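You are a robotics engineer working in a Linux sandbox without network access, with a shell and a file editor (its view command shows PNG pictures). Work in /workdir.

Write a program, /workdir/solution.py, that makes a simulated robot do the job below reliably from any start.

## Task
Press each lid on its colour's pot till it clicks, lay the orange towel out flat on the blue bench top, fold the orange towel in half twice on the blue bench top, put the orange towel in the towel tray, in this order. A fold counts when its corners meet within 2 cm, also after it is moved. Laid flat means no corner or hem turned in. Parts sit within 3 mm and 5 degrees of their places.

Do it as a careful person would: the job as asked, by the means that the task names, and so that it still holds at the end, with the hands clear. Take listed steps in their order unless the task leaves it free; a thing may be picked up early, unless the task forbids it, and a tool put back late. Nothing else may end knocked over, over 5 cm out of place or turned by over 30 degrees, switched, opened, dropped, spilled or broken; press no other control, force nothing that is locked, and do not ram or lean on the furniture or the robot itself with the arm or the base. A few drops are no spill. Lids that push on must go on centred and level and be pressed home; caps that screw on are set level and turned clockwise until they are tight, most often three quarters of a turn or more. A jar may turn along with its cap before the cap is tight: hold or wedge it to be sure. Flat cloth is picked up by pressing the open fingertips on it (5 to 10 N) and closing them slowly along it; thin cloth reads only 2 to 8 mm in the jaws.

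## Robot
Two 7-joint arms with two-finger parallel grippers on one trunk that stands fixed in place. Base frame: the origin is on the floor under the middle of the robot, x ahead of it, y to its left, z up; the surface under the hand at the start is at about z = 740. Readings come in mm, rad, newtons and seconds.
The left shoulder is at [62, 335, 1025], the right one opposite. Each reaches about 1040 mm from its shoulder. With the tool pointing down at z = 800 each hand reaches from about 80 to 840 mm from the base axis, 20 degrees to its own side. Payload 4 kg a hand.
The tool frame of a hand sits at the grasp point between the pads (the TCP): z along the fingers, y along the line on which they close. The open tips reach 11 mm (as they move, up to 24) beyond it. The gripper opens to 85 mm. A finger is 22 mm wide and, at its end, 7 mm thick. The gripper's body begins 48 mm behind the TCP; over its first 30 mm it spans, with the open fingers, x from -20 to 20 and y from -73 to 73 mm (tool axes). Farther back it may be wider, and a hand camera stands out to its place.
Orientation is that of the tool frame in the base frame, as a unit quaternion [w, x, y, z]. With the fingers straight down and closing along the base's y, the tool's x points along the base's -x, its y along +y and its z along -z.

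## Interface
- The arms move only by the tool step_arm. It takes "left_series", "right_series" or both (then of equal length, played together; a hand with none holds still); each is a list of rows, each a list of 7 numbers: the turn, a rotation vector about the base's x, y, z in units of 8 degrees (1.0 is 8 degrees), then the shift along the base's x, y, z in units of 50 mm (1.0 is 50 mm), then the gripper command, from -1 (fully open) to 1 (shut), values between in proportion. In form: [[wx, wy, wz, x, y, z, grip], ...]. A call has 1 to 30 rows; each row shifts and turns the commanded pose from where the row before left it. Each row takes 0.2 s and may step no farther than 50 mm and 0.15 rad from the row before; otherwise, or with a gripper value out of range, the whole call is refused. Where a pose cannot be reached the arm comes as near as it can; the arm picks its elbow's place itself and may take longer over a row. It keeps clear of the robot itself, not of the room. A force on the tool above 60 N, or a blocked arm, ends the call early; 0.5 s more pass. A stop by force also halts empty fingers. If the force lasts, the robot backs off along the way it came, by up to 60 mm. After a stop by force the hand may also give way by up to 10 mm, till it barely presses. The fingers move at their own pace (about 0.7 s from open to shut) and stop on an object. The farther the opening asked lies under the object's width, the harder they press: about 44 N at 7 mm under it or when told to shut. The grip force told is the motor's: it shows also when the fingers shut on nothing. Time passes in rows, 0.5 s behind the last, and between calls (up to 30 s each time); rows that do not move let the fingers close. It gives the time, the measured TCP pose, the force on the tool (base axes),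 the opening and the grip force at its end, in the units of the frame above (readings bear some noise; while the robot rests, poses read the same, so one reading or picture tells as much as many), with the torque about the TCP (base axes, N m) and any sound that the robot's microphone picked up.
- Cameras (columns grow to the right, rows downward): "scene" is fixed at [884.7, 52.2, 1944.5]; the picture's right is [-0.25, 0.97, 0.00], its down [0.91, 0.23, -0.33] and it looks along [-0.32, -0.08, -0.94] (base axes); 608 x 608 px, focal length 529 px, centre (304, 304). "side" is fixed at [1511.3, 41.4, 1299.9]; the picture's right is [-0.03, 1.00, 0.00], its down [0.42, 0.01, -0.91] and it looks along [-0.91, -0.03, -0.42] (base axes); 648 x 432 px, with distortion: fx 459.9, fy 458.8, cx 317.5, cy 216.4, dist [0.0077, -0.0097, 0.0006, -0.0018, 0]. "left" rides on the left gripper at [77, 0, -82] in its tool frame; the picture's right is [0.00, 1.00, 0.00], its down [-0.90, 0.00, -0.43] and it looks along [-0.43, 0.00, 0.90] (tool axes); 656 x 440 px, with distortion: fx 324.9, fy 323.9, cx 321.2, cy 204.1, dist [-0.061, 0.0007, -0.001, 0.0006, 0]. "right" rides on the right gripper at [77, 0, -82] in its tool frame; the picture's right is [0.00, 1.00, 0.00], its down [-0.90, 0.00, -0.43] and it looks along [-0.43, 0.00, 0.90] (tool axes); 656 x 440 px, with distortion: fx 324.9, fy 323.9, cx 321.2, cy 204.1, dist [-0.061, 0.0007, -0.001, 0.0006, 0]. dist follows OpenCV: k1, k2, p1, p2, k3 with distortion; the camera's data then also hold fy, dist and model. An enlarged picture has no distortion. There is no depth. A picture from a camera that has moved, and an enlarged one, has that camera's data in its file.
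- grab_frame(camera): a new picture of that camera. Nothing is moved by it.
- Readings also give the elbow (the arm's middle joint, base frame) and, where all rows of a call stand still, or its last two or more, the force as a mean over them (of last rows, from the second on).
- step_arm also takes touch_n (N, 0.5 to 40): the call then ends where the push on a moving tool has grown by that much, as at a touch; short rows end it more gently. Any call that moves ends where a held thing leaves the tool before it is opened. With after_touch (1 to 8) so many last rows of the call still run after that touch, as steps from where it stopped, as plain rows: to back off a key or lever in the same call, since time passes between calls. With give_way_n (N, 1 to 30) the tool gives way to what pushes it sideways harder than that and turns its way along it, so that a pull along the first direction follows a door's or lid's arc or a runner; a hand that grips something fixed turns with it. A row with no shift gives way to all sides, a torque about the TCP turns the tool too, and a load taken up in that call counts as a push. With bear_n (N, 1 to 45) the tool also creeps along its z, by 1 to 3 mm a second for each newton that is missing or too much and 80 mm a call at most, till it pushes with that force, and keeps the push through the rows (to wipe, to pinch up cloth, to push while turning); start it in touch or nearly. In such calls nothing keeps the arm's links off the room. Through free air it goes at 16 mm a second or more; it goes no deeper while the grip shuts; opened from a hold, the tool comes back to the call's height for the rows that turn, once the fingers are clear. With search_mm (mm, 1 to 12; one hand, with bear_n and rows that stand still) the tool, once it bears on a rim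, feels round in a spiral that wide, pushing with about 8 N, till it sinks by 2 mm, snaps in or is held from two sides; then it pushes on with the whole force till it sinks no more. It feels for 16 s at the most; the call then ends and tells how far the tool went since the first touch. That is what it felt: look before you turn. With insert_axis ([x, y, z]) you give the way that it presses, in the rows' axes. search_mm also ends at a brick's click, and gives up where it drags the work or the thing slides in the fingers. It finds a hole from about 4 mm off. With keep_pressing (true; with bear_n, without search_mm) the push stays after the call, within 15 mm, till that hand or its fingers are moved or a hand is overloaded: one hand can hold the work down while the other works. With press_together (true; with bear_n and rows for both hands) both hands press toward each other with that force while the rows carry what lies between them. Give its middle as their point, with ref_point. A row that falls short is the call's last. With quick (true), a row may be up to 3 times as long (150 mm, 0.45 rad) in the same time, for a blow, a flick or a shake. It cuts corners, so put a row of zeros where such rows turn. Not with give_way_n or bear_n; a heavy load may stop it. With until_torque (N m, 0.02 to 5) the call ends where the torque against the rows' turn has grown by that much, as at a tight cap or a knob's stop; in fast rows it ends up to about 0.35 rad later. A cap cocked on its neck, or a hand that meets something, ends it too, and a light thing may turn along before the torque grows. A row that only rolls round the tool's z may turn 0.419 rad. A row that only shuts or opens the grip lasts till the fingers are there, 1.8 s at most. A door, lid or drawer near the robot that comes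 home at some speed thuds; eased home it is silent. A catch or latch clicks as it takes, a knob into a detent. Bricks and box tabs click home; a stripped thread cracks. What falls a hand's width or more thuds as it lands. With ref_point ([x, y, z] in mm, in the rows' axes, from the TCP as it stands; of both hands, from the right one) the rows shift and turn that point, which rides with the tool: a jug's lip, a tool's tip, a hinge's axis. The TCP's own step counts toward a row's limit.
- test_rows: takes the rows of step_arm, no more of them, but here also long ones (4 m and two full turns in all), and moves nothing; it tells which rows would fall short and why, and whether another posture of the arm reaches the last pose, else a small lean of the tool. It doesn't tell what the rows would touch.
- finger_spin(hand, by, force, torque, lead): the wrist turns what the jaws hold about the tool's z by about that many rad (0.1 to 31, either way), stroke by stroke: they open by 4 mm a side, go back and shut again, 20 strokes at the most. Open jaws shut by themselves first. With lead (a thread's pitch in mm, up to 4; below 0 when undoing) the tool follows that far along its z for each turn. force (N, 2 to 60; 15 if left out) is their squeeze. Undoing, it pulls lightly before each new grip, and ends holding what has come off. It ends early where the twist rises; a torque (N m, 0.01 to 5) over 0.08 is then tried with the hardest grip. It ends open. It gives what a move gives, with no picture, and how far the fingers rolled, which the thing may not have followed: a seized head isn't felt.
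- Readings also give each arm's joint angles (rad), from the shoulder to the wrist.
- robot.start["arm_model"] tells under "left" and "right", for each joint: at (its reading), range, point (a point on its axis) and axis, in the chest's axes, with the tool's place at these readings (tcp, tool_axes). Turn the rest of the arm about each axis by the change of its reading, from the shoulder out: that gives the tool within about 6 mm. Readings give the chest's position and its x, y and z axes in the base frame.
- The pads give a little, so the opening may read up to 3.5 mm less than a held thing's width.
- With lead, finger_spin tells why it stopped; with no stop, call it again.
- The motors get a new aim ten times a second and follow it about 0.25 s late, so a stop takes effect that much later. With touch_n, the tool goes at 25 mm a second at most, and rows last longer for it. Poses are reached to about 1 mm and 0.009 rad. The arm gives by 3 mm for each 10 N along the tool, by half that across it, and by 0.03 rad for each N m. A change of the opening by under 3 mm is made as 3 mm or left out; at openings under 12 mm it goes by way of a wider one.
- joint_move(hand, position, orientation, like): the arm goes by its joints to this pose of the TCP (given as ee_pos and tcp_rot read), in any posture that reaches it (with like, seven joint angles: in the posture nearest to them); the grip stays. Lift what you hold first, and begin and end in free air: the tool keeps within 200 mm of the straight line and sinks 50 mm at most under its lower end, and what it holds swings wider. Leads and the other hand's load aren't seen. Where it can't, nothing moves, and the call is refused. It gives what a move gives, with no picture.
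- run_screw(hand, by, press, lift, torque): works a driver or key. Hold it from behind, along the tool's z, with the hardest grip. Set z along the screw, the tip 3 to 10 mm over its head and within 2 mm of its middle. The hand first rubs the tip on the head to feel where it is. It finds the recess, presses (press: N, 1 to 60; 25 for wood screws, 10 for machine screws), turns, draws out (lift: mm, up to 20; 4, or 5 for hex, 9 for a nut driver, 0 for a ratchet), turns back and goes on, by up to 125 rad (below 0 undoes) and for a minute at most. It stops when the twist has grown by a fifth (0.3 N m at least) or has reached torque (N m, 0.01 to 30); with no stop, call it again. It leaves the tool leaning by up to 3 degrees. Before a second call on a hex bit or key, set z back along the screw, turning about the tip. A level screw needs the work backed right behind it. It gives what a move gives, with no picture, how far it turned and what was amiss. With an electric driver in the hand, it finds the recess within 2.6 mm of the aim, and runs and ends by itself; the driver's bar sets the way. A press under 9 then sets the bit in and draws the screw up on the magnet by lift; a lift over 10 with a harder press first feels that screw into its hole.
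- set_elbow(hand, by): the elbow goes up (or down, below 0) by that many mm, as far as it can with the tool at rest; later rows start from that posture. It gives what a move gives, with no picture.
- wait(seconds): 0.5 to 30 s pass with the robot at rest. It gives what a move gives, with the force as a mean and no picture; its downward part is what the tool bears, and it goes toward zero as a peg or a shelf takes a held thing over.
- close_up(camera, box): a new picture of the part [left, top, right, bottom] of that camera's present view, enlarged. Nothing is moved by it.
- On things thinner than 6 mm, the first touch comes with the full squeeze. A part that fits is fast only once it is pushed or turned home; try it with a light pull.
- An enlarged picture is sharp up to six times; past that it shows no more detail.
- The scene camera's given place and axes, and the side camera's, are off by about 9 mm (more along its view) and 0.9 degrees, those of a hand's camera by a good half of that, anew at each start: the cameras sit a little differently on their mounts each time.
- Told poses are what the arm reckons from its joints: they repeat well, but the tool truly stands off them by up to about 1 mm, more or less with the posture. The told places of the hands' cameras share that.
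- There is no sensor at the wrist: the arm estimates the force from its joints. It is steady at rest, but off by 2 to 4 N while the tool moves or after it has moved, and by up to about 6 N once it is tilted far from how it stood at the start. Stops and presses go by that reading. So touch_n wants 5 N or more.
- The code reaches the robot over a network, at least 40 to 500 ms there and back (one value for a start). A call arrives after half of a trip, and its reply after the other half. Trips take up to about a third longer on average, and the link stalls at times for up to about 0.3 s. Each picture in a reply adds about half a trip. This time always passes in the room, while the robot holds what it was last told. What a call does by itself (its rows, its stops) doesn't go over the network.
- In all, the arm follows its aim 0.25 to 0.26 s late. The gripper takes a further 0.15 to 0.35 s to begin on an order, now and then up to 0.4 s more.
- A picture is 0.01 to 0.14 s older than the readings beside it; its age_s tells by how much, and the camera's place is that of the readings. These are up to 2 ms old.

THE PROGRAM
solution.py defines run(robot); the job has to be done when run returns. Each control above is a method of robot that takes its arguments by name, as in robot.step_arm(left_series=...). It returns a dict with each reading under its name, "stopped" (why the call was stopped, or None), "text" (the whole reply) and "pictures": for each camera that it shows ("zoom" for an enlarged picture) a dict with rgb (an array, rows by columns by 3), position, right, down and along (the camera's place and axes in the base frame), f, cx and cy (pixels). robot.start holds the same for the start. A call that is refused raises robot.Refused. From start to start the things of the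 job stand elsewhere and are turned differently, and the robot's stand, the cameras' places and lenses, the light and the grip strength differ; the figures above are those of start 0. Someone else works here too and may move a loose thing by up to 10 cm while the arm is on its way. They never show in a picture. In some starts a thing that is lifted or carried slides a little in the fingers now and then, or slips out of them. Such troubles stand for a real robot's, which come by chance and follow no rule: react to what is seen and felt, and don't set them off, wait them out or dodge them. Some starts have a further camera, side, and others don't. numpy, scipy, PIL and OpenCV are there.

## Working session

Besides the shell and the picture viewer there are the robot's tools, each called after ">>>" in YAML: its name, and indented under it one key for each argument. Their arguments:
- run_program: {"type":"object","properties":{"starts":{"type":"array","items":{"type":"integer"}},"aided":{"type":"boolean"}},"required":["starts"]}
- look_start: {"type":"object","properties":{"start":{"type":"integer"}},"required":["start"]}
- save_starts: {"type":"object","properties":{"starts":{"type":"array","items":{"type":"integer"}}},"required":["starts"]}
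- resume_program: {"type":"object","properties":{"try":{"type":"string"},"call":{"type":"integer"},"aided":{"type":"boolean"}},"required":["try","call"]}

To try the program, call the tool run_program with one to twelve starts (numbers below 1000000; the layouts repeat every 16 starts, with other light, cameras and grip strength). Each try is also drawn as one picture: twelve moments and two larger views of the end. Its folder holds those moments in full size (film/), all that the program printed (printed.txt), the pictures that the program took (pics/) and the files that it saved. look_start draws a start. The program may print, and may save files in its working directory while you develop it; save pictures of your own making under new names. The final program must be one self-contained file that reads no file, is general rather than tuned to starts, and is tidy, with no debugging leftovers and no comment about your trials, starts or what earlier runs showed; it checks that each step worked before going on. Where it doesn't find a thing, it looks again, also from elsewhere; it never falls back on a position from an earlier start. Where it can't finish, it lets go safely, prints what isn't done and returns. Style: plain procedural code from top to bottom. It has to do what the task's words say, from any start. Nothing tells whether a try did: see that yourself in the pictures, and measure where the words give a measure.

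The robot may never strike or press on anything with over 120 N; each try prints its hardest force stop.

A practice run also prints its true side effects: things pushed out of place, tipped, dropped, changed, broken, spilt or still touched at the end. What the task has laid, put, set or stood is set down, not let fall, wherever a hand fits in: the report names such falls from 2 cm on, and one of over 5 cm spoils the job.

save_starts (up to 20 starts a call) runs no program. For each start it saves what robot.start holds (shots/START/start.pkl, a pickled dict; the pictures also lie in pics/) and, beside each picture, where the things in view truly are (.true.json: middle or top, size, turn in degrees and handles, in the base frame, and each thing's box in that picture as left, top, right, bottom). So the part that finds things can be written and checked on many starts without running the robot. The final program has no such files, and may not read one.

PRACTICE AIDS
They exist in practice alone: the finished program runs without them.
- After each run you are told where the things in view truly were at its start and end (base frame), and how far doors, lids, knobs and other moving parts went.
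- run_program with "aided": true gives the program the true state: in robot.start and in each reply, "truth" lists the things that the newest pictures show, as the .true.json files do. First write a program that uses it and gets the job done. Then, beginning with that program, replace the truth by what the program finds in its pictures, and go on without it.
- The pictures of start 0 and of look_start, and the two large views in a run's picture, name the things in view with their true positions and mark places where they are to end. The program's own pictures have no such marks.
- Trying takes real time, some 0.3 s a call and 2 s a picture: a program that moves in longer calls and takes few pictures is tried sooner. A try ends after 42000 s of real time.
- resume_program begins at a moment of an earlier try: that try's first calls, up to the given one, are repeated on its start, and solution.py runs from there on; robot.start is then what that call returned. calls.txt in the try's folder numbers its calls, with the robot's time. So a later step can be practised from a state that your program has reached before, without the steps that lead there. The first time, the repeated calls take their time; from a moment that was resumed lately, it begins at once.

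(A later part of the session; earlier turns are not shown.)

```bash
cd /workdir; cat src/20_seeing.py src/30_lids.py
```

```text
# ---------------------------------------------------------------- seeing

def view_pose(hand, target, distance, turn=0.0):
    """The pose whose camera looks at a point from that distance, as steeply as the arm's reach lets it."""
    outward = bearing(hand, target)
    for extra in range(0, 60, 3):
        lean = 23 * heading(outward + turn) + extra * heading(outward)
        at = pose((0, 0), 0, outward + 180 + turn, OPEN, lean)
        at[:3] = target - tool_axes(at) @ (CAMERA_PLACE + distance * SIGHT_LINE)
        if within_reach(hand, at):
            break
    return at


def snap(hand):
    """A picture from the hand's camera, with the camera's place and axes put right."""
    move({hand: aim[hand]})
    picture = state["robot"].grab_frame(camera=hand)["pictures"][hand]
    tool = measured_axes(hand)
    told_axes = np.column_stack([picture["right"], picture["down"], picture["along"]])
    smooth = cv2.GaussianBlur(picture["rgb"], (0, 0), 0.8).astype(np.float32) / 255
    return {
        "hand": hand, "tool": tool, "rgb": smooth, "hsv": cv2.cvtColor(smooth, cv2.COLOR_RGB2HSV),
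        "place": np.array(picture["position"]) + tool @ mount[hand][:3],
        "axes": Rotation.from_rotvec(tool @ mount[hand][3:]).as_matrix() @ told_axes,
        "lens": np.array([[picture["f"], 0, picture["cx"]],
                          [0, picture.get("fy", picture["f"]), picture["cy"]], [0, 0, 1]], float),
        "distortion": np.array(picture.get("dist", np.zeros(5)), float)}


def look(hand, place, z, distance, turn=0.0):
    travel(hand, view_pose(hand, np.array([place[0], place[1], z]), distance, turn))
    return snap(hand)


def on_level(view, pixels, z):
    """Where the rays through these pixels meet the level z."""
    flat = cv2.undistortPoints(np.reshape(pixels, (-1, 1, 2)).astype(float), view["lens"], view["distortion"])
    rays = np.column_stack([flat[:, 0], np.ones(len(flat))]) @ view["axes"].T
    return view["place"][:2] + rays[:, :2] * (z - view["place"][2]) / np.minimum(rays[:, 2:], -0.05)


def to_pixels(view, points):
    local = (np.reshape(points, (-1, 3)) - view["place"]) @ view["axes"]
    flat = local[:, :2] / np.maximum(local[:, 2:], 1.0)
    square = np.minimum((flat ** 2).sum(1, keepdims=True), 3.0)
    k1, k2, p1, p2, k3 = view["distortion"]
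    bent = flat * (1 + square * (k1 + square * (k2 + square * k3)) + 2 * flat @ [[p2], [p1]]) + square * [p2, p1]
    return bent * np.diag(view["lens"])[:2] + view["lens"][:2, 2]


def sample(view, image, points):
    """The values of an image of this view at some points of the room."""
    columns, rows = np.round(to_pixels(view, points)).astype(int).T
    return image[rows.clip(0, image.shape[0] - 1), columns.clip(0, image.shape[1] - 1)]


def outlines(mask, least_area):
    found = cv2.findContours(mask.astype(np.uint8), cv2.RETR_EXTERNAL, cv2.CHAIN_APPROX_NONE)[0]
    return [outline[:, 0] for outline in found if cv2.contourArea(outline) > least_area]


def tinted(hsv, hue, spread, least_saturation):
    return (np.abs(wrap(hsv[..., 0] - hue)) < spread) & (hsv[..., 1] > least_saturation) & (hsv[..., 2] > 0.1)


def fit_circle(points):
    """Centre, radius and scatter of the circle through some points."""
    middle = points.mean(0)
    offsets = points - middle
    terms = np.column_stack([2 * offsets, np.ones(len(points))])
    centre = middle + np.linalg.lstsq(terms, (offsets ** 2).sum(1), rcond=None)[0][:2]
    radii = np.linalg.norm(points - centre, axis=1)
    return centre, radii.mean(), radii.std()


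# ---------------------------------------------------------------- pots and lids

PAINTS = {"red": (1, 10, 0.42), "yellow": (50, 12, 0.55), "green": (110, 30, 0.35), "purple": (270, 28, 0.35)}
POT_TOP, PAINT_RADIUS = BENCH + 46, 17.9
LID_MIDDLE, LID_RADIUS = BENCH + 6, 24.5
POT_SIDE_SPOTS = [(480, -420), (720, -420), (420, -620), (650, -620), (450, -220), (720, -220)]


def discs(view, colour, z, radius, tolerance):
    """Centres of the round patches of a colour that would have about that radius at the level z."""
    mask = tinted(view["hsv"], *PAINTS[colour]).astype(np.uint8)
    centres = []
    for outline in outlines(cv2.morphologyEx(mask, cv2.MORPH_OPEN, np.ones((3, 3))), 120):
        centre, size, scatter = fit_circle(on_level(view, outline, z))
        if abs(size / radius - 1) < tolerance and scatter < 0.055 * radius:
            centres.append(centre)
    return centres


def colour_at(view, colour, place, z):
    """Whether a lid's colour shows all round a place, as it does when the lid lies there."""
    ring = [np.append(place + 17 * heading(angle), z) for angle in range(0, 360, 30)]
    return sample(view, tinted(view["hsv"], *PAINTS[colour][:2], 0.2), ring).mean() > 0.8


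def nearest(places, to, within):
    close = [place for place in places if length(place - to) < within]
    return min(close, key=lambda place: length(place - to)) if close else None


def note_lids(view):
    """Remembers the lids that lie on the bench in this view; gives those seen."""
    seen = {}
    for colour in PAINTS:
        for centre in discs(view, colour, LID_MIDDLE, LID_RADIUS + 0.7, 0.09):
            if all(length(centre - pot) > 45 for pot in state["pots"].values()):
                seen[colour] = centre
    state["lids"].update(seen)
    return seen


def find_pots():
    pots = state["pots"]
    for turn in (0, 70, -70):
        for spot in POT_SIDE_SPOTS:
            view = look("right", spot, POT_TOP, 420, turn)
            for colour in PAINTS:
                for centre in discs(view, colour, POT_TOP, PAINT_RADIUS, 0.13):
                    pots.setdefault(colour, centre)
            if len(pots) == len(PAINTS):
                return
    raise Trouble("not all pots were found")


def calibrate(hand, viewpoints):
    """Finds how a hand's camera sits on its mount by looking at the open pots from several sides.

    The right hand also measures where the pots stand; the left one takes their places as given.
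    """
    colours = list(PAINTS)
    pots = np.array([state["pots"][colour] for colour in colours])
    sightings = []
    for count, (offset, distance, turn) in enumerate(viewpoints, 1):
        view = look(hand, pots.mean(0) + offset, POT_TOP, distance, turn)
        for index, colour in enumerate(colours):
            centre = nearest(discs(view, colour, POT_TOP, PAINT_RADIUS, 0.15), pots[index], 35)
            if centre is not None:
                sightings.append((index, view, np.append(centre, POT_TOP) - view["place"]))
        if count >= 5 and len(sightings) >= 16:
            break
    if len(sightings) < 6:
        raise Trouble(f"the {hand} camera does not see the pots")

    def misfit(guess):
        misses = [guess[:3] / 20, guess[3:6] * 40, guess[6:] * (0.001 if hand == "right" else 10)]
        for index, view, ray in sightings:
            place = view["place"] + view["tool"] @ guess[:3]
            ray = Rotation.from_rotvec(view["tool"] @ guess[3:6]).apply(ray)
            hit = place + ray * (POT_TOP - place[2]) / ray[2]
            misses.append(hit[:2] - pots[index] - guess[6:].reshape(-1, 2)[index])
        return np.concatenate(misses)

    best = least_squares(misfit, np.zeros(6 + pots.size), x_scale="jac", loss="soft_l1").x
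    note('calib', hand, len(sightings), np.round(best[:3], 1), np.round(np.degrees(best[3:6]), 2), 'rms', misfit(best)[14:].std().round(2), np.round(pots + best[6:].reshape(-1, 2), 1).tolist())  #dev
    mount[hand] = best[:6]
    state["pots"] = dict(zip(colours, pots + best[6:].reshape(-1, 2)))


def survey():
    state.update(pots={}, lids={})
    find_pots()
    calibrate("right", [((0, -70), 190, -90), ((0, 40), 260, -80), ((0, 0), 380, 0), ((0, -40), 230, 90),
                        ((0, 70), 190, 80), ((70, 0), 220, 40), ((-70, 0), 220, -40)])
    for spot in POT_SIDE_SPOTS[:2]:
        note_lids(look("right", spot, BENCH, 430))
    park("right")
    move({"right": shifted(aim["right"], [-100, -60, 0])})
    calibrate("left", [((0, 0), 330, 0), ((0, 20), 230, -50), ((0, 0), 280, 60), ((-40, 30), 200, 10),
                       ((60, 30), 260, -20), ((0, 60), 300, 30), ((-60, 0), 320, -60)])
    park("left")


def find_lid(colour):
    """Looks round until the lid is seen on the bench: where it lay last, then all over this side."""
    spots = [state["lids"].pop(colour)] if colour in state["lids"] else []
    for turn in (0, 70, -70):
        for spot in spots + POT_SIDE_SPOTS:
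            if colour in note_lids(look("right", spot, BENCH, 430, turn)):
                return
    raise Trouble(f"the {colour} lid was not found")


def lid_grip(colour):
    """The pose that takes a lid by its rim with the most room for the fingers.

    A far lid is reached by leaning about the closing line, which keeps it level between the pads.
    """
    lid = state["lids"][colour]
    pots = np.array(list(state["pots"].values()))
    middle, along = pots.mean(0), np.linalg.svd(pots - pots.mean(0))[2][0]
    rack = [(middle + along * way, 32, 42) for way in np.arange(-140, 141, 20)]
    others = [(place, LID_RADIUS, 42) for name, place in state["lids"].items() if name != colour]
    obstacles = rack + others + [(pot, LID_RADIUS + 8, 68) for pot in pots]
    choices = []
    for turn in range(-90, 91, 10):
        yaw = bearing("right", lid) + 180 + turn
        closing, across = heading(yaw + 90), heading(yaw + 180)
        room = min(length(np.maximum(np.abs([(place - lid) @ closing, (place - lid) @ across]) - [span, 11], 0))
                   - radius for place, radius, span in obstacles)
        for lean in range(0, 46, 3):
            at = pose(lid, BENCH + 2.5 + 11 * np.sin(np.radians(lean)), yaw, 64, lean * across)
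            at[:3] -= tool_axes(at)[:, 2] * tip_reach(2 * LID_RADIUS)
            if within_reach("right", at) and within_reach("right", shifted(at, [0, 0, 90])):
                choices.append((min(room, 15) - 0.3 * lean - 0.02 * abs(turn), at))
                break
    if not choices:
        raise Trouble(f"the {colour} lid is out of reach")
    return max(choices, key=lambda choice: choice[0])[1]


def holds_lid():
    return abs(reading("right", "gripper_width") - 2 * LID_RADIUS + 1) < 4


def pick_lid(colour):
    """Takes a lid off the bench; gives the pose it was taken in, or None."""
    if colour not in state["lids"]:
        find_lid(colour)
    for _ in range(4):
        expected = state["lids"][colour]
        travel("right", shifted(lid_grip(colour), [0, 0, 90], OPEN))
        if colour not in note_lids(snap("right")):
            if not any(colour in note_lids(look("right", expected, BENCH, 240, turn)) for turn in (60, -60)):
                find_lid(colour)
        if length(state["lids"][colour] - expected) > 15:
            continue
        grip = lid_grip(colour)
        note('lid', colour, np.round(state['lids'][colour], 1), np.round(grip, 1))  #dev
        travel("right", shifted(grip, [0, 0, 24]), height=grip[2] + 70)
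        if colour_at(snap("right"), colour, state["lids"][colour], BENCH + 12):
            break
    else:
        return None
    move({"right": grip}, step=5, touch_n=7)
    if reading("right", "ee_pos")[2] < grip[2] + 4:
        set_opening(["right"], 0)
        if holds_lid():
            return grip
        set_opening(["right"], grip[6])
    move({"right": shifted(aim["right"], [0, 0, 90])})
    return None


def heard_click():
    return any("heard" in line and ("snap" in line or "click" in line) for line in state["told"].splitlines())


def press_down(most, stroke):
    """Pushes down in short strokes till there is a click or that many newtons; tells whether it clicked."""
    for _ in range(8):
        if heard_click() or reading("right", "ft_force")[2] > most:
            break
        if not move({"right": shifted(aim["right"], [0, 0, -stroke])}, step=stroke / 2):
            break
    return heard_click()


def set_lid_on(colour, grip):
    """Carries the held lid to its pot and seats it; gives None if it was lost, else whether it clicked."""
    lid, pot = state["lids"].pop(colour), state["pots"][colour]
    turn = wrap(bearing("right", pot) - bearing("right", lid))
    spin = Rotation.from_euler("z", turn, degrees=True).as_matrix()[:2, :2]
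    seat = pose(pot + spin @ (grip[:2] - lid), grip[2] + POT_TOP - BENCH, grip[5] + turn, 0, spin @ grip[3:5])
    lifted = shifted(aim["right"], [0, 0, POT_TOP - BENCH + 12])
    aside = shifted(seat, [*(45 * heading(seat[5])), 14])
    clicked = None
    if move({"right": lifted}, {"right": aside}, step=30) and holds_lid():
        seen = nearest(discs(snap("right"), colour, POT_TOP, PAINT_RADIUS, 0.1), pot, 120)
        note('pot', colour, np.round(pot, 1), seen)  #dev
        if seen is not None and length(seen - pot) > 3:
            seat = shifted(seat, seen - pot)
            state["pots"][colour] = seen
        if move({"right": shifted(seat, [0, 0, 12])}, {"right": shifted(seat, [0, 0, 3])}, step=15) and holds_lid():
            move({"right": shifted(seat, [0, 0, -12])}, step=2, touch_n=6)
            clicked = press_down(9, 2.5)
    set_opening(["right"], grip[6])
    move({"right": shifted(aim["right"], [0, 0, 45])})
    return clicked


def press_lid_home(colour):
    """Presses the middle of a seated lid with the shut fingertips; tells whether it clicked."""
    pot = state["pots"][colour]
    on_top = pose(pot, POT_TOP + 5 + tip_reach(0), bearing("right", pot) + 180, 0)
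    if not travel("right", shifted(on_top, [0, 0, 30]), height=on_top[2] + 30):
        return False
    set_opening(["right"], 0)
    move({"right": shifted(on_top, [0, 0, 8])}, step=15)
    move({"right": shifted(on_top, [0, 0, -3])}, step=3, touch_n=6)
    clicked = press_down(44, 3.5)
    move({"right": shifted(on_top, [0, 0, 60])})
    return clicked


def cap_pot(colour):
    for _ in range(5):
        grip = pick_lid(colour)
        clicked = None if grip is None else set_lid_on(colour, grip)
        if clicked is not None and (clicked or press_lid_home(colour)):
            return
    raise Trouble(f"the {colour} lid did not click onto its pot")


def cap_pots():
    for colour in PAINTS:
        cap_pot(colour)
    park("right")
```

```bash
cd /workdir; cat src/35_bench.py src/40_towelsight.py
```

```text
# ---------------------------------------------------------------- the free strip of bench

TRAY_RIM, TRAY_HALF = BENCH + 35, np.array([150.0, 120.0])
RACK_HALF = np.array([152.0, 30.0])
PLAN_ORIGIN, PLAN_SHAPE = np.array([150, -650]), (900, 1400)


def disc_kernel(radius):
    return cv2.getStructuringElement(cv2.MORPH_ELLIPSE, (2 * radius + 1, 2 * radius + 1))


def look_down(hand, place, distance):
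    """A view from straight above a place, its long side along x and the fingers out of the way."""
    park(OTHER[hand])
    target = place + [0, SIDE[hand] * distance / 10]
    return look(hand, target, BENCH, distance, -SIDE[hand] * 90 - bearing(hand, target))


def redrawn(view, z):
    """The level z of a view as seen from above at 1 mm a cell, rows along x and columns along y."""
    rows, columns = (size // 5 for size in PLAN_SHAPE)
    cells = np.stack(np.mgrid[:rows, :columns], -1) * 5 + 2 + PLAN_ORIGIN
    pixels = to_pixels(view, np.dstack([cells, np.full((rows, columns), z)])).reshape(rows, columns, 2)
    return cv2.remap(view["rgb"], cv2.resize(pixels.astype(np.float32), PLAN_SHAPE[::-1]), None, cv2.INTER_LINEAR)


def largest_outline(mask, least_area):
    """The places round the largest patch of a redrawn view."""
    return max(outlines(mask, least_area), key=cv2.contourArea, default=np.zeros((0, 2)))[:, ::-1] + 1.0 * PLAN_ORIGIN


def box_round(points):
    """Centre, long axis (pointing ahead) and sizes of the smallest rectangle round some points."""
    centre, sizes, angle = cv2.minAreaRect(points.astype(np.float32))
    return np.array(centre), heading(wrap(angle + 90 * (sizes[0] < sizes[1]), 180)), np.sort(sizes)[::-1]


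def tones(rgb):
    """How much bluer and how much lighter than the bench each cell is."""
    red, green, blue = np.moveaxis(np.log(rgb + 0.02), -1, 0)
    lit = rgb.max(-1) > 0.2
    bench = lit & (np.abs(blue - red - np.percentile((blue - red)[lit], 75)) < 0.08)
    return blue - red - np.median((blue - red)[bench]), green - np.median(green[bench])


def find_tray(spots):
    """Looks down on these spots till it has the white tray squarely below the camera."""
    for distance in (520, 440):
        for spot in spots:
            for _ in range(3):
                blueness, lightness = tones(redrawn(look_down("left", spot, distance), TRAY_RIM))
                white = (np.abs(blueness + 0.39) < 0.31) & (lightness > np.maximum(-0.05, 0.2 + blueness))
                outline = largest_outline(cv2.morphologyEx(white.astype(np.uint8), cv2.MORPH_OPEN, disc_kernel(1)), 15000)
                if len(outline) == 0:
                    break
                centre, along, sizes = box_round(outline)
                note('tray', np.round(centre), round(angle_of(along)), np.round(sizes))  #dev
                if length(centre - spot) < 100 and np.abs(sizes - 2 * TRAY_HALF).max() < 14:
                    state["tray"] = (centre, along, TRAY_HALF)
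                    return
                spot = centre
    raise Trouble("the tray was not found")


def find_near_edge():
    """Where the blue of the bench begins, coming from the robot."""
    for back in (60, 140, 0):
        spot = np.array([state["rack"][0][0] - back, state["middle"]])
        blueness, lightness = tones(redrawn(look_down("left", spot, 480), BENCH))
        column = int(spot[1] - PLAN_ORIGIN[1])
        blue = ((np.abs(blueness) < 0.14) & (lightness > -0.5))[:, column - 150:column + 50].mean(1) > 0.6
        first = np.argmax(np.convolve(blue, np.ones(12), "valid") == 12)
        if 0 < first < state["rack"][0][0] - RACK_HALF[0] - PLAN_ORIGIN[0] + 10:
            return float(PLAN_ORIGIN[0] + first)
    raise Trouble("the bench's edge was not found")


def tray_spots():
    return [state["rack"][0] + offset for offset in ((70, 660), (70, 900), (300, 660), (70, 420), (300, 900))]


def find_free_strip():
    """Finds the strip between the pots' rack and the tray, and the bench's near edge."""
    pots = np.array(list(state["pots"].values()))
    state["rack"] = (pots.mean(0), np.linalg.svd(pots - pots.mean(0))[2][0], RACK_HALF)
    find_tray(tray_spots())
    bounds = [centre[1] + way * (half @ np.abs(along[::-1]))
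              for (centre, along, half), way in ((state["rack"], 1), (state["tray"], -1))]
    state["middle"] = np.mean(bounds)
    state["near"] = find_near_edge()
    note('strip', state['near'], np.round(bounds))  #dev


def strip_place(depth, aside=0.0):
    """A place on the free strip, that far in from the near edge."""
    return np.array([state["near"] + depth, state["middle"] + aside])


def outside(box, place):
    """How far a place is outside the rack or the tray; below 0 inside."""
    centre, along, half_sizes = state[box]
    beyond = np.abs([(place - centre) @ along, (place - centre) @ left_of(along)]) - half_sizes
    return length(np.maximum(beyond, 0)) + min(beyond.max(), 0)


def room_at(place):
    """How far a place is from the rack, the tray's walls and the near edge."""
    return min(place[0] - state["near"] + 12, outside("rack", place), abs(outside("tray", place) + 3) - 3)


# ---------------------------------------------------------------- seeing the towel

TOWEL_LENGTH, TOWEL_WIDTH = 426.0, 294.0


def plan_of(view, z=BENCH + 2):
    """Where a view shows orange, where cloth (stripes included) and where bare ground, and the towel's outline."""
    rgb = redrawn(view, z)
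    hsv = cv2.cvtColor(rgb, cv2.COLOR_RGB2HSV)
    orange = tinted(hsv, 19, 10, 0.45)
    if orange.any():
        hue, saturation = np.median(hsv[orange][:, :2], axis=0)
        orange = tinted(hsv, hue, 7, max(0.45, 0.68 * saturation))
    orange = cv2.morphologyEx(orange.astype(np.uint8), cv2.MORPH_OPEN, disc_kernel(2))
    cloth = cv2.morphologyEx(orange, cv2.MORPH_CLOSE, disc_kernel(9))
    cloth = cv2.morphologyEx(cloth, cv2.MORPH_OPEN, disc_kernel(3))
    return {"orange": orange, "cloth": cloth, "bare": (cloth == 0) & (hsv[..., 2] > 0.25),
            "rgb": rgb,  #dev
            "outline": largest_outline(cloth, 2500)}


def share(plan, layer, places):
    """The part of some places at which a layer of the plan is set."""
    rows, columns = np.round(np.reshape(places, (-1, 2)) - PLAN_ORIGIN).astype(int).T
    return plan[layer][rows.clip(0, PLAN_SHAPE[0] - 1), columns.clip(0, PLAN_SHAPE[1] - 1)].mean()


def patch(origin, first, first_steps, second, second_steps):
    return [origin + a * first + b * second for a in first_steps for b in second_steps]


def evenly_spaced(outline):
    closed = np.vstack([outline, outline[:1]])
    closed[1:-1] = (closed[:-2] + closed[1:-1] + closed[2:]) / 3
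    run = np.append(0, np.cumsum(np.linalg.norm(np.diff(closed, axis=0), axis=1)))
    return np.column_stack([np.interp(np.arange(0, run[-1]), run, closed[:, axis]) for axis in (0, 1)])


def fit_line(points):
    """A point on the line, its direction from the first point to the last, and the scatter about it."""
    middle = points.mean(0)
    along, across = np.linalg.svd(points - middle, full_matrices=False)[2]
    return middle, along * np.sign(along @ (points[-1] - points[0])), np.std(points @ across)


def crossing(start, first, end, second):
    """Where the line from `start` along `first` meets that from `end` along `second`."""
    return start + first * np.linalg.solve(np.column_stack([first, -second]), end - start)[0]


def stripe_mismatch(plan, start, hem, side):
    """Near 0 where the cloth is plain along that hem and then shows one stripe running with it."""
    profile = np.array([share(plan, "orange", patch(start, hem, range(7, 45, 2), side, [way])) for way in range(60)])
    stripe = 18 + np.argmin(profile[18:56])
    return profile[stripe] + 1 - profile[5:stripe - 10].mean()


def corners_of(plan):
    """The points that stick out of the towel's outline, those most like a corner of its own first.

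    Each has its tip, the directions of its hem and side, and a flaw: under 1 for a corner that is square,
    has straight edges, lies clear on the bench and shows the first stripe along its hem.
    """
    if len(plan["outline"]) == 0:
        return []
    points = evenly_spaced(plan["outline"])
    before, after = np.roll(points, 28, 0), np.roll(points, -28, 0)
    bulge = np.linalg.norm(points - (before + after) / 2, axis=1)
    corners = []
    for index in np.argsort(-bulge):
        if bulge[index] < 9:
            break
        nearby = np.take(bulge, range(index - 20, index + 21), mode="wrap")
        if bulge[index] < nearby.max() or not share(plan, "cloth", (before[index] + after[index]) / 2):
            continue
        (start, first, wobble), (end, second, waver) = (
            fit_line(np.take(points, index + way * np.arange(7, 52), 0, mode="wrap")) for way in (1, -1))
        skew = abs(np.degrees(np.arccos(np.clip(first @ second, -1, 1))) - 90)
        tip = points[index]
        if skew < 40:
            tip = crossing(start, first, end, second)
        mismatch, hem, side = min(((stripe_mismatch(plan, tip, hem, side), hem, side)
                                   for hem, side in ((first, second), (second, first))), key=lambda fit: fit[0])
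        around = patch(tip, hem, range(0, 41, 8), side, [-8]) + patch(tip, side, range(0, 41, 8), hem, [-8])
        flaws = [skew / 20, max(wobble, waver) / 2.2, length(tip - points[index]) / 9, mismatch / 0.5,
                 (1 - share(plan, "bare", around)) / 0.4, 1.5 * (tip[0] < state["near"] + 6)]
        corners.append({"tip": tip if length(tip - points[index]) < 9 else points[index], "hem": hem, "side": side,
                        "inward": unit(hem + side), "flaw": max(flaws), "woven": max(flaws) < 1.3})
        corners[-1]['flaws'] = np.round(flaws, 2)  #dev
    return sorted(corners, key=lambda corner: corner["flaw"])


def hem_end(plan, corner):
    """Follows a hem from its corner along the outline; gives its other end, or None if too little of it is bare."""
    points = evenly_spaced(plan["outline"])
    start = np.argmin(np.linalg.norm(points - corner["tip"], axis=1))
    track = max((np.take(points, start + way * np.arange(350), 0, mode="wrap") for way in (1, -1)),
                key=lambda track: (track[40] - track[0]) @ corner["hem"])
    for end in range(60, 330):
        back = unit(track[end - 55] - track[end])
        if unit(track[end] - track[end + 12]) @ back < np.cos(np.radians(40)):
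            break
    sense = np.sign(left_of(corner["hem"]) @ corner["side"])
    stretches = [(track[way], unit(track[way + 50] - track[way])) for way in range(20, end - 80, 20)]
    striped = [stripe_mismatch(plan, place, hem, sense * left_of(hem)) < 0.5 for place, hem in stretches]
    tip, side = track[end + 4], -sense * left_of(back)
    if not 215 < length(tip - corner["tip"]) < TOWEL_WIDTH + 14 or np.mean(striped) < 0.8:
        return None
    return {"tip": tip, "hem": back, "side": side, "inward": unit(back + side), "flaw": 2.0, "woven": True}


def bare_hems(plan):
    """The hems that lie open to the hands, the best first, each as its clean corner and its other end."""
    corners = corners_of(plan)
    hems = []
    for corner in corners:
        end = hem_end(plan, corner) if corner["flaw"] < 1.2 else None
        if end:
            match = [other for other in corners if length(other["tip"] - end["tip"]) < 16 and other["flaw"] < 1]
            hems.append((corner, match[0] if match and match[0]["hem"] @ end["hem"] > 0.8 else end))
    return sorted(hems, key=lambda hem: 20 * (hem[0]["flaw"] + hem[1]["flaw"]) - length(hem[0]["tip"] - hem[1]["tip"]))


def shape_of(plan):
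    """The four-sided figure that the towel's edges make.

    It has a centre, a long axis, sizes and corners; `gaps` tells how far the cloth stays short of each corner,
    `ends` how much the lengths of facing edges differ, and `stray` how crooked the worst edge is.
    """
    points = evenly_spaced(plan["outline"])
    centre, along, sizes = box_round(points)
    edges = []
    for outward, half in zip((along, left_of(along), -along, -left_of(along)), np.tile(sizes / 2, 2)):
        ahead, aside = (points - centre) @ outward, (points - centre) @ left_of(outward)
        on_edge = (ahead > half / 2) & (np.abs(aside) < 0.7 * (sizes.sum() / 2 - half))
        edges.append(fit_line(points[on_edge][np.argsort(aside[on_edge])]))
    corners = np.array([crossing(*edge[:2], *following[:2]) for edge, following in zip(edges, edges[1:] + edges[:1])])
    lengths = np.linalg.norm(corners - np.roll(corners, -1, 0), axis=1).reshape(2, 2)
    shape = {"centre": corners.mean(0), "along": unit(corners[0] - corners[1] + corners[3] - corners[2]),
             "sizes": lengths.mean(0), "ends": np.ptp(lengths, axis=0), "corners": corners,
             "gaps": np.linalg.norm(points - corners[:, None], axis=2).min(1), "stray": max(edge[2] for edge in edges)}
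    note('shape', np.round(shape['centre']), round(angle_of(shape['along'])), *[np.round(shape[k], 1) for k in ('sizes', 'ends', 'gaps', 'stray')])  #dev
    return shape


def on_stripe(plan, place, across):
    """The place moved along `across` onto the middle of the stripe beside it."""
    ways = np.arange(-20, 21)
    pale = [1.001 - share(plan, "orange", patch(place, across, [way], left_of(across), range(-10, 11, 2)))
            for way in ways]
    return place + across * np.average(ways, weights=pale)


def undisturbed(plan, hands):
    """Whether these hands' cameras see the towel where the plan has it."""
    roomy = {"cloth": cv2.dilate(plan["cloth"], disc_kernel(12))}
    seen = [plan_of(snap(hand), BENCH + 4)["outline"] for hand in hands]
    note('undisturbed', [round(share(roomy, 'cloth', o), 3) if len(o) else None for o in seen])  #dev
    return all(len(outline) and share(roomy, "cloth", outline) > 0.95 for outline in seen)


def overview(distance=520.0, expected=None):
    """A plan of the whole towel, wherever it lies."""
    spots = [strip_place(*spot) for spot in ((230, 0), (230, 200), (230, -200), (430, 0), (230, 400), (230, -400))]
    for spot in spots if expected is None else [expected] + spots:
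        for _ in range(3):
            plan = plan_of(look_down("left" if spot[1] > -120 else "right", spot, distance))
            if len(plan["outline"]) == 0:
                break
            seen = (plan["outline"].min(0) + plan["outline"].max(0)) / 2
            if abs(seen[1] - spot[1]) < 35 and abs(seen[0] - spot[0]) < 120:
                break
            spot = seen
        if len(plan["outline"]):
            report('overview')  #dev
            return plan
    raise Trouble("the towel was not found")
```

```bash
cd /workdir; cat src/60_spread.py; cat build.py; ls; ls dev; ls tries 2>/dev/null | tail -30
```

```text
# ---------------------------------------------------------------- laying it out flat

HEM_SPAN = TOWEL_WIDTH - 2 * SIDE_INSET   # between two holds on the corners of a hem
HEM_DROP = TOWEL_LENGTH - HEM_INSET - 8   # how far the towel hangs down from them


def hand_for(corner):
    """The hand that, holding this corner, has the hem hanging on the robot's side of its fingers."""
    return "left" if left_of(corner["hem"]) @ corner["side"] > 0 else "right"


def take_hold(plan, shake_out):
    """Pinches the towel at its best corner, or at its worst to shake folds out; gives the hand and the corner."""
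    corners = [corner for corner in corners_of(plan) if corner_grip(corner)]
    for corner in corners[::-1 if shake_out else 1][:4]:
        hand = hand_for(corner) if corner["woven"] else "left" if corner["inward"][1] < 0 else "right"
        park(OTHER[hand])
        taken = take_corner(hand, corner)
        if taken:
            return hand, taken
    raise Lost


def take_lowest_corner(hand, deep):
    """Hangs the towel from a hand, trails its lowest corner out on the bench, and pinches it with the other."""
    other, side = OTHER[hand], SIDE[hand]
    park(other)
    for _ in range(2):
        rise = leant_out(hand, shifted(aim[hand], [0, 0, max(0.0, 930 - aim[hand][2])]))
        carry({hand: rise}, {hand: holding(hand, strip_place(210, -side * 140), 530, (0, -side))}, {"rows": 3})
        carry({hand: holding(hand, strip_place(210, side * 120), 270, (0, -side))},
              {hand: holding(hand, strip_place(210, side * 225), 150, (0, -side))}, step=30)
        expected = strip_place(210, -side * 60)
        plan = plan_of(look(other, expected, BENCH, 400, side * 90 - bearing(other, expected)))
        trailing = [corner for corner in corners_of(plan)
                    if length(corner["tip"] - fingertips(hand)[:2]) > 215 and side * corner["inward"][1] > -0.2]
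        note('trailing', [(np.round(c['tip']), c['flaws']) for c in trailing])  #dev
        trailing.sort(key=lambda corner: 40 * np.clip(corner["flaw"], 1, 2) + side * corner["tip"][1])
        for corner in trailing[:2]:
            taken = take_corner(other, corner, deep)
            if taken:
                return taken
        park(other)
    raise Lost


def lay_as_triangle(keeper):
    """Lays the towel down from two opposite ends and lets go of one; the corners between point to the robot."""
    free, side = OTHER[keeper], SIDE[keeper]
    span = np.clip(held_line()[1] - 10, 240, 320)
    carry(both_holding(strip_place(200), 280, span), both_holding(strip_place(150), 390, span))
    span = tauten(strip_place(150), 390, 390)
    carry(both_holding(strip_place(20), 330, span), {"rows": 2}, step=25)
    side_view()  #dev
    aside = next((side * way for way in range(-20, 90, 10)
                  if room_at(strip_place(360, side * (way - span / 2))) > 60), side * 90)
    carry(both_holding(strip_place(125), 215, span), both_holding(strip_place(320, aside), 72, span),
          both_holding(strip_place(360, aside), 68, span), step=26)
    carry({free: holding(free, strip_place(360, aside - side * (span / 2 - 15)), 20, (0, side))}, step=20)
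    let_go([free])


def take_other_end_of_hem(keeper):
    """Looks for the corner whose hem runs to the hand that holds the triangle, and pinches it with the other."""
    free, held = OTHER[keeper], fingertips(keeper)[:2]
    corners = corners_of(plan_of(look(free, held - [200, SIDE[keeper] * 150], BENCH, 380)))
    note('peaks', keeper, np.round(held), [(np.round(c['tip']), round(float(c['flaw']), 1), round(c['hem'] @ unit(held - c['tip']), 2), round(length(held - c['tip']))) for c in corners])  #dev
    for corner in corners:
        to_keeper = held - corner["tip"]
        if corner["woven"] and corner["hem"] @ unit(to_keeper) > 0.88 and 190 < length(to_keeper) < TOWEL_WIDTH + 10:
            return take_corner(free, corner) is not None
    return False


def take_hem_by_triangle(plan, shake_out):
    """Gets hold of both ends of a hem of the crumpled towel."""
    keeper, kept = take_hold(plan, shake_out)
    for _ in range(3):
        lowest = take_lowest_corner(keeper, kept["flaw"] < 1)
        if kept["flaw"] >= 1 and lowest["flaw"] < kept["flaw"]:
            keeper, kept = OTHER[keeper], lowest
        note('keeper', keeper, round(float(kept['flaw']), 2), 'normal' if hand_for(kept) == keeper else 'mirror')  #dev
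        lay_as_triangle(keeper)
        if take_other_end_of_hem(keeper):
            return
        kept = dict(kept, flaw=np.inf)
    raise Lost


def take_bare_hem(plan, ends):
    """Pinches both ends of a hem at once."""
    left, right = sorted(ends, key=lambda end: -end["tip"][1] - 0.15 * SIDE[hand_for(end)] * TOWEL_WIDTH / 2)
    if not pinch({"left": corner_grip(left), "right": corner_grip(right)}, 24, plan):
        raise Lost


def lay_from_hem():
    """Lays the towel down toward the robot, till the held hem is past the bench's edge and can fall open there."""
    span = np.clip(held_line()[1], 200, HEM_SPAN - 8)
    hoist(strip_place(300), HEM_DROP + 45, span, 90)
    span = tauten(strip_place(300), HEM_DROP + 45, HEM_SPAN)
    path = laying_path(strip_place(-24), heading(180), HEM_DROP)
    carry(both_holding(path[0][0], HEM_DROP + 30, span), both_holding(*path[0], span), {"rows": 2}, step=25)
    side_view()  #dev
    beyond = strip_place(max(-50, 212 - state["near"]))
    carry(*[both_holding(*station, span) for station in path[1:-1]], both_holding(beyond, 12, span), step=24)
    report('laid')  #dev
    let_go(HANDS)


def hangs_over_edge(outline):
    """Whether the towel lies open across the bench's near edge."""
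    at_edge = outline[outline[:, 0] < state["near"] + 12]
    far_end = outline[outline[:, 0] > outline[:, 0].max() - 70]
    return len(at_edge) > 0 and np.ptp(at_edge[:, 1]) > 200 and np.ptp(far_end[:, 1]) > 250


def front():
    """How far in from the near edge the hands can work on a hem."""
    return max(28, 315 - state["near"])


def draw_in(plan):
    """Presses the shut fingertips on the towel's far end and slides it till all of it is on the bench."""
    shape = shape_of(plan)
    far = shape["corners"][np.argsort(shape["corners"][:, 0])[2:]]
    across = unit(far[0] - far[1]) * np.sign(far[0][1] - far[1][1])
    start, goal = far.mean(0) + 75 * left_of(across), strip_place(front() + TOWEL_LENGTH - 75)

    def pressing(part):
        way = unit(across + part * (heading(90) - across))
        return {hand: level_pose(hand, start + part * (goal - start) + SIDE[hand] * 122 * way, -2, 180, 0) for hand in HANDS}

    touch_down(pressing(0), 12)
    move({"rows": 2}, *[{hand: shifted(at, [0, 0, 2]) for hand, at in pressing(part).items()}
                        for part in np.linspace(0.1, 1, 10)], step=16, bear_n=7)
    withdraw(HANDS)


def lies_flat(shape):
    short_by = [TOWEL_LENGTH, TOWEL_WIDTH] - shape["sizes"]
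    return np.abs(short_by).max() < 10 and shape["ends"].max() < 11 and shape["gaps"].max() < 9 and shape["stray"] < 2.5


def nearly_flat(shape):
    return np.all(shape["sizes"] > [TOWEL_LENGTH - 70, TOWEL_WIDTH - 14]) and shape["stray"] < 4.2


def smooth_corners(shape):
    """Wipes out the corners that are curled or turned in, and the near hem if that is folded back."""
    along, folded_back = shape["along"], TOWEL_LENGTH - shape["sizes"][0]
    for end in (-1, 1):
        strokes = {}
        for corner, gap in zip(shape["corners"], shape["gaps"]):
            side = np.sign((corner - shape["centre"]) @ left_of(along))
            hand, outward = "left" if side > 0 else "right", unit(end * along + side * left_of(along))
            if end * (corner - shape["centre"]) @ along < 0:
                continue
            if end < 0 and folded_back > 12:
                strokes[hand] = (corner + (folded_back + 26) * along - side * 30 * left_of(along), -along)
            elif gap > 6:
                strokes[hand] = (corner - max(70, 2 * gap + 26) * outward, outward)
        note('strokes', end, list(strokes))  #dev
        if strokes:
            for hand in set(HANDS) - set(strokes):
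                park(hand)
            smooth_out(strokes, 14)


def spread_towel(shake_out):
    """Lays the towel out flat; gives its plan."""
    smoothed = lost = False
    while state["reply"]["time"] < state["deadline"]:
        plan = overview()
        shape = shape_of(plan)
        if lies_flat(shape):
            return plan
        hems = [hem for hem in bare_hems(plan) if all(corner_grip(end) for end in hem) and not (lost or shake_out)]
        try:
            if hangs_over_edge(plan["outline"]) and not lost:
                note('ACTION draw')  #dev
                draw_in(plan)
            elif nearly_flat(shape) and not smoothed:
                note('ACTION smooth')  #dev
                smoothed = True
                smooth_corners(shape)
            else:
                note('ACTION', [[(np.round(c['tip']), round(float(c['flaw']), 1)) for c in hem] for hem in hems])  #dev
                if hems:
                    take_bare_hem(plan, hems[-1 if nearly_flat(shape) else 0])
                else:
                    take_hem_by_triangle(plan, shake_out)
                smoothed = shake_out = False
                lay_from_hem()
            lost = False
        except Lost:
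            note('LOST', __import__('traceback').format_exc().split('File')[-2:])  #dev
            lost = True
            put_down()
    raise Trouble("the towel was not laid out flat")
"""build.py [final] [runfile]: joins src/*.py into solution.py"""
import sys,glob,re
final='final' in sys.argv
alt=[a for a in sys.argv[1:] if a.endswith('.py')]
files=sorted(glob.glob('/workdir/src/[0-9]*.py'))
text=''.join(open(f).read() for f in files)+''.join('\n\n'+open(f).read() for f in alt)
if final: text=''.join(l for l in text.splitlines(True) if not l.rstrip().endswith('#dev'))
else: text=text.replace('import cv2\n',"import sys; sys.path.insert(0,'/workdir/dev')\nfrom tracer import Trace\nnote=lambda *a:None\nimport cv2\n",1)
open('/workdir/solution.py','w').write(text)
compile(text,'solution.py','exec'); print(len(text.splitlines()),'lines')
build.py
dev
pics
runs
shots
solution.py
src
src_old1
start0
v
__pycache__
brief.py
calib.pkl
calib.py
calib2.py
common.py
crop.py
dry.py
exp1.py
exp10.py
exp2.py
exp3.py
exp4.py
exp5.py
exp6.py
exp7.py
exp8.py
exp9.py
grips.py
layouts.py
lib.py
lidstat.py
mounts.pkl
ov.py
pinches.py
prof.py
pstat.py
reach.py
shapetest.py
sheet.py
show.py
story.py
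tracer.py
traytest.py
tri.py
tri2.py
viz.py
who.py
zoom.py
```

```bash
cd /workdir; ls runs | tail -20; for r in runs/029* runs/030*; do echo == $r; ls $r; cat $r/printed.txt | cut -c1-260; tail -15 $r/calls.txt | cut -c1-200; done; cat dev/tracer.py
```

```text
022_start1
023_start1
024_start1
025_start1
026_start1
027_start1
028_start32
028_start33
028_start34
028_start35
028_start36
028_start37
028_start38
028_start40
028_start42
028_start45
028_start46
028_start47
029_start1
030_start1
== runs/029_start1
calls.txt
film
film.png
pics
printed.txt
shot_003.pkl
shot_014.pkl
shot_015.pkl
shot_017.pkl
shot_018.pkl
solution.py
trace.txt
107 268.6 s step_arm
108 272.1 s step_arm
109 273.1 s step_arm
110 274.8 s step_arm
111 282.2 s step_arm
112 283.0 s step_arm
113 283.8 s step_arm
114 284.6 s step_arm
115 285.4 s step_arm
116 286.3 s step_arm
117 286.4 s grab_frame
118 286.6 s grab_frame
119 288.8 s step_arm
120 288.9 s grab_frame
121 289.1 s grab_frame
== runs/030_start1
calls.txt
film
film.png
pics
printed.txt
shot_003.pkl
shot_013.pkl
shot_014.pkl
shot_016.pkl
shot_017.pkl
solution.py
trace.txt
106 265.6 s grab_frame
107 268.4 s step_arm
108 272.5 s step_arm
109 274.3 s step_arm
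110 276.0 s step_arm
111 281.8 s step_arm
112 282.6 s step_arm
113 283.4 s step_arm
114 284.2 s step_arm
115 285.0 s step_arm
116 285.2 s grab_frame
117 285.4 s grab_frame
118 287.6 s step_arm
119 287.7 s grab_frame
120 287.9 s grab_frame
"""Development wrapper: writes each call, its reply and the truth to trace.txt; keeps pictures with their state."""
import numpy as np, time, pickle, sys, builtins, cv2
class Trace:
    def __init__(s,robot):
        s.r=robot; s.start=robot.start; s.Refused=robot.Refused; s.f=open('trace.txt','w',buffering=1); s.n=0; s.t0=time.time(); s.state=robot.start
    def note(s,*a): s.f.write('## '+' '.join(map(str,a))+'\n')
    def __getattr__(s,name):
        def call(**kw):
            try: r=getattr(s.r,name)(**kw)
            except s.Refused as e:
                s.f.write(f'REFUSED {name} {e}\n'); raise
            s.n+=1
            opts={k:(len(v) if k.endswith('series') else v) for k,v in kw.items() if k not in('like','orientation')}
            fr=sys._getframe(1); who=[]
            while fr and fr.f_code.co_name!='run' and len(who)<4: who.append(fr.f_code.co_name); fr=fr.f_back
            line=f"{s.n} {name[:4]} {'<'.join(w for w in who if w not in('move','<genexpr>'))} {' '.join(f'{k[:5]}={v}' for k,v in opts.items())}"
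            if 'time' in r:
                s.state=r
                line+=f" t={r['time']} real={time.time()-s.t0:.0f}"
                for h in('left','right'):
                    if h+'_series' in kw or kw.get('hand')==h: line+=f"\n     {h[0]} {r[h+'_ee_pos']} F={r[h+'_ft_force']} w={r[h+'_gripper_width']} g={r[h+'_grasp_force']} q={np.round(r[h+'_joint angles'],1).tolist()}"
                ex=[l for l in r['text'].split('\n') if not l.startswith(('time','left_','right_','chest')) and 'joints allow' not in l and not l.startswith('stops so far')]
                if ex: line+='\n     !! '+' | '.join(ex)
                for t in r.get('truth',[]):
                    if t['name']=='orange towel':
                        x=f"\n     towel {np.round(t['own_corners']).astype(int).tolist()} open={t['lies_open']} top={t['top_z']}"
                        if x!=getattr(s,'__dict__').get('lt'): line+=x; s.lt=x
                    elif 'lid' in t['name']:
                        x=(t['centre'],t['tilt'])
                        if x!=s.__dict__.get(t['name']): line+=f"\n     {t['name']} {x}"; s.__dict__[t['name']]=x
            elif name=='test_rows': line+=' '+r['text']
            for c,p in r['pictures'].items():
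                q={k:v for k,v in p.items() if k!='rgb'}; q['jpg']=cv2.imencode('.png',p['rgb'])[1]
                pickle.dump(dict(mount=dict(sys._getframe(1).f_globals.get('mount',{})),cam=q,camera=kw.get('camera'),who=who,truth=r.get('truth'),state={k:v for k,v in s.state.items() if k not in('pictures','text')}),open(f'shot_{s.n:03d}.pkl','wb'))
            s.f.write(line+'\n')
            return r
        return call
def load(f):
    d=pickle.load(open(f,'rb')); d['cam']['rgb']=cv2.imdecode(d['cam'].pop('jpg'),1); return d
```

```bash
cd /workdir; for r in runs/030*; do echo == $r; cat $r/trace.txt | cut -c1-260; done
```

```text
== runs/030_start1
1 step travel<look<look_down left_=3 t=264.6 real=5
     l [549.5, 117.4, 1063.7] F=[0.5, 0.3, 1.8] w=85.1 g=0.1 q=[-0.3, 0.6, -0.9, 1.2, 0.1, 1.3, 1.1]
     red pot lid ([498.0, -451.0, 746.0], 0)
     yellow pot lid ([761.0, -437.0, 746.0], 0)
     green pot lid ([372.0, -310.0, 746.0], 0)
     purple pot lid ([460.0, -354.0, 746.0], 0)
     towel [[507, 197, 744], [691, -23, 754], [697, -28, 741], [504, 198, 743]] open=0.51 top=754.0
2 step snap<look<look_down left_=1 t=265.5 real=9
     l [549.5, 117.0, 1064.2] F=[0.6, 0.4, 1.6] w=85.1 g=0.0 q=[-0.3, 0.6, -0.9, 1.2, 0.1, 1.3, 1.1]
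3 grab snap<look<look_down<overview camer=left
## REPORT overview hems 287 297 sides 3 15 diag 295 290 top 754.0 open 0.51 [[507, 197, 4], [691, -23, 14], [697, -28, 1], [504, 198, 3]]
## shape [520.  17.] -50 [292.6 217.4] [1.7 2.8] [4.7 2.7 0.4 0.4] 1.7
4 step travel<touch_down left_=10 t=268.4 real=21
     l [588.9, 74.0, 805.0] F=[0.1, -0.2, 0.1] w=55.3 g=0.1 q=[0.0, 1.1, -0.8, 1.2, 0.6, 1.2, 1.7]
5 step travel<touch_down right=14 t=272.5 real=38
     r [448.6, -46.3, 805.3] F=[-1.6, 1.0, 0.8] w=54.7 g=0.0 q=[0.5, 0.6, -0.1, 2.1, -0.4, 0.0, 0.5]
6 step touch_down left_=2 right=2 t=274.3 real=47
     l [587.6, 75.0, 775.1] F=[-0.9, 0.2, 0.8] w=55.3 g=0.1 q=[0.0, 1.1, -0.8, 1.2, 0.6, 1.1, 1.6]
     r [447.2, -43.4, 778.4] F=[-0.8, 0.9, 0.3] w=54.7 g=0.0 q=[0.5, 0.7, -0.1, 2.2, -0.4, -0.1, 0.5]
7 step touch_down left_=4 right=4 touch=6 t=276.0 real=69
     l [588.6, 74.4, 763.8] F=[-1.1, 0.4, 1.5] w=55.6 g=0.8 q=[0.0, 1.1, -0.8, 1.2, 0.6, 1.1, 1.6]
     r [447.9, -44.6, 764.6] F=[-1.8, 0.4, 2.8] w=54.7 g=0.6 q=[0.5, 0.7, -0.1, 2.2, -0.3, -0.1, 0.5]
     !! stopped in row 4 (right hand): the force on the tool changed by as much as was asked; the commanded pose now lies on the row's line, as far along as the tool got
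     towel [[507, 197, 744], [691, -23, 754], [697, -28, 741], [505, 197, 743]] open=0.51 top=754.0
## REL down [(106, 146, 4), (105, -140, 14), (106, -148, 1), (105, 148, 3)] most 296 flat 296 top 754.0 [(55.6, 0.8, 1.5), (54.7, 0.6, 2.8)]
8 step close_on left_=12 right=12 bear_=9 t=281.8 real=181
     l [588.7, 73.3, 767.8] F=[-1.2, 0.3, 9.3] w=3.6 g=23.0 q=[0.1, 1.1, -0.8, 1.2, 0.6, 1.1, 1.6]
     r [449.4, -43.5, 768.4] F=[-1.6, 0.3, 9.3] w=3.6 g=28.2 q=[0.5, 0.7, -0.1, 2.2, -0.3, -0.2, 0.5]
     towel [[528, 177, 743], [675, 1, 753], [681, -2, 741], [525, 178, 743]] open=0.42 top=767.0
## REL closed [(107, 119, 3), (107, -111, 13), (110, -117, 1), (106, 121, 3)] most 238 flat 238 top 767.0 [(3.6, 23.0, 9.3), (3.6, 28.2, 9.3)]
9 step  left_=1 right=1 t=282.6 real=203
     l [588.6, 73.3, 768.0] F=[-1.1, -0.1, 6.6] w=3.6 g=23.4 q=[0.1, 1.1, -0.8, 1.2, 0.6, 1.1, 1.7]
     r [449.3, -43.5, 768.5] F=[-0.6, 0.8, 6.0] w=3.6 g=27.8 q=[0.5, 0.7, -0.1, 2.2, -0.3, -0.1, 0.5]
## REL up 3 [(108, 119, 3), (107, -111, 13), (110, -117, 1), (106, 121, 3)] most 238 flat 238 top 767.0 [(3.6, 23.4, 6.6), (3.6, 27.8, 6.0)]
10 step  left_=1 right=1 t=283.4 real=224
     l [587.6, 73.7, 768.5] F=[-1.0, 0.0, 2.6] w=3.6 g=22.9 q=[0.1, 1.1, -0.8, 1.2, 0.6, 1.1, 1.7]
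     r [448.6, -44.4, 768.9] F=[0.3, 2.1, 1.9] w=3.6 g=27.7 q=[0.5, 0.7, -0.1, 2.2, -0.3, -0.1, 0.5]
     towel [[528, 177, 743], [674, 2, 754], [680, -1, 741], [525, 178, 743]] open=0.42 top=768.0
## REL up 3 [(109, 117, 3), (107, -111, 14), (110, -117, 1), (108, 120, 3)] most 237 flat 237 top 768.0 [(3.6, 22.9, 2.6), (3.6, 27.7, 1.9)]
11 step  left_=1 right=1 t=284.2 real=244
     l [588.4, 74.6, 772.1] F=[-2.0, -0.1, 2.1] w=3.6 g=22.3 q=[0.0, 1.1, -0.8, 1.2, 0.6, 1.1, 1.7]
     r [448.7, -44.5, 772.5] F=[0.1, 0.1, 0.0] w=3.6 g=27.2 q=[0.5, 0.7, -0.1, 2.2, -0.3, -0.1, 0.5]
     towel [[529, 176, 742], [674, 1, 753], [680, -1, 741], [524, 178, 743]] open=0.42 top=770.0
## REL up 3 [(109, 116, 2), (106, -112, 13), (109, -117, 1), (107, 120, 3)] most 237 flat 237 top 770.0 [(3.6, 22.3, 2.1), (3.6, 27.2, 0.0)]
12 step  left_=1 right=1 t=285.0 real=262
     l [588.1, 74.6, 779.1] F=[-1.6, 0.7, 0.7] w=3.6 g=22.2 q=[0.0, 1.1, -0.8, 1.2, 0.6, 1.1, 1.7]
     r [448.8, -44.5, 779.5] F=[-0.7, 1.9, 0.1] w=3.6 g=27.9 q=[0.5, 0.7, -0.1, 2.2, -0.3, -0.1, 0.5]
     towel [[527, 175, 742], [673, 0, 753], [679, -2, 741], [522, 177, 743]] open=0.42 top=777.0
## REL up 8 [(107, 116, 2), (104, -112, 13), (108, -117, 1), (105, 121, 3)] most 238 flat 238 top 777.0 [(3.6, 22.2, 0.7), (3.6, 27.9, 0.1)]
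13 grab pics camer=left
14 grab pics camer=right
15 step  left_=7 right=7 t=287.6 real=320
     l [587.8, 74.0, 930.8] F=[1.5, -2.3, -0.1] w=3.6 g=22.4 q=[0.1, 0.9, -0.8, 1.0, 0.5, 1.4, 1.7]
     r [447.1, -45.9, 932.4] F=[-0.2, 1.1, -0.4] w=3.6 g=28.0 q=[0.6, 0.3, 0.0, 2.1, -0.3, 0.2, 0.4]
     towel [[589, 85, 785], [614, 65, 794], [596, 75, 773], [594, 74, 779]] open=0.07 top=931.0
## REL hanging [(96, 7, 45), (102, -24, 54), (95, -5, 33), (93, -4, 39)] most 33 flat 32 top 931.0 [(3.6, 22.4, -0.1), (3.6, 28.0, -0.4)]
16 grab pics camer=left
17 grab pics camer=right
```

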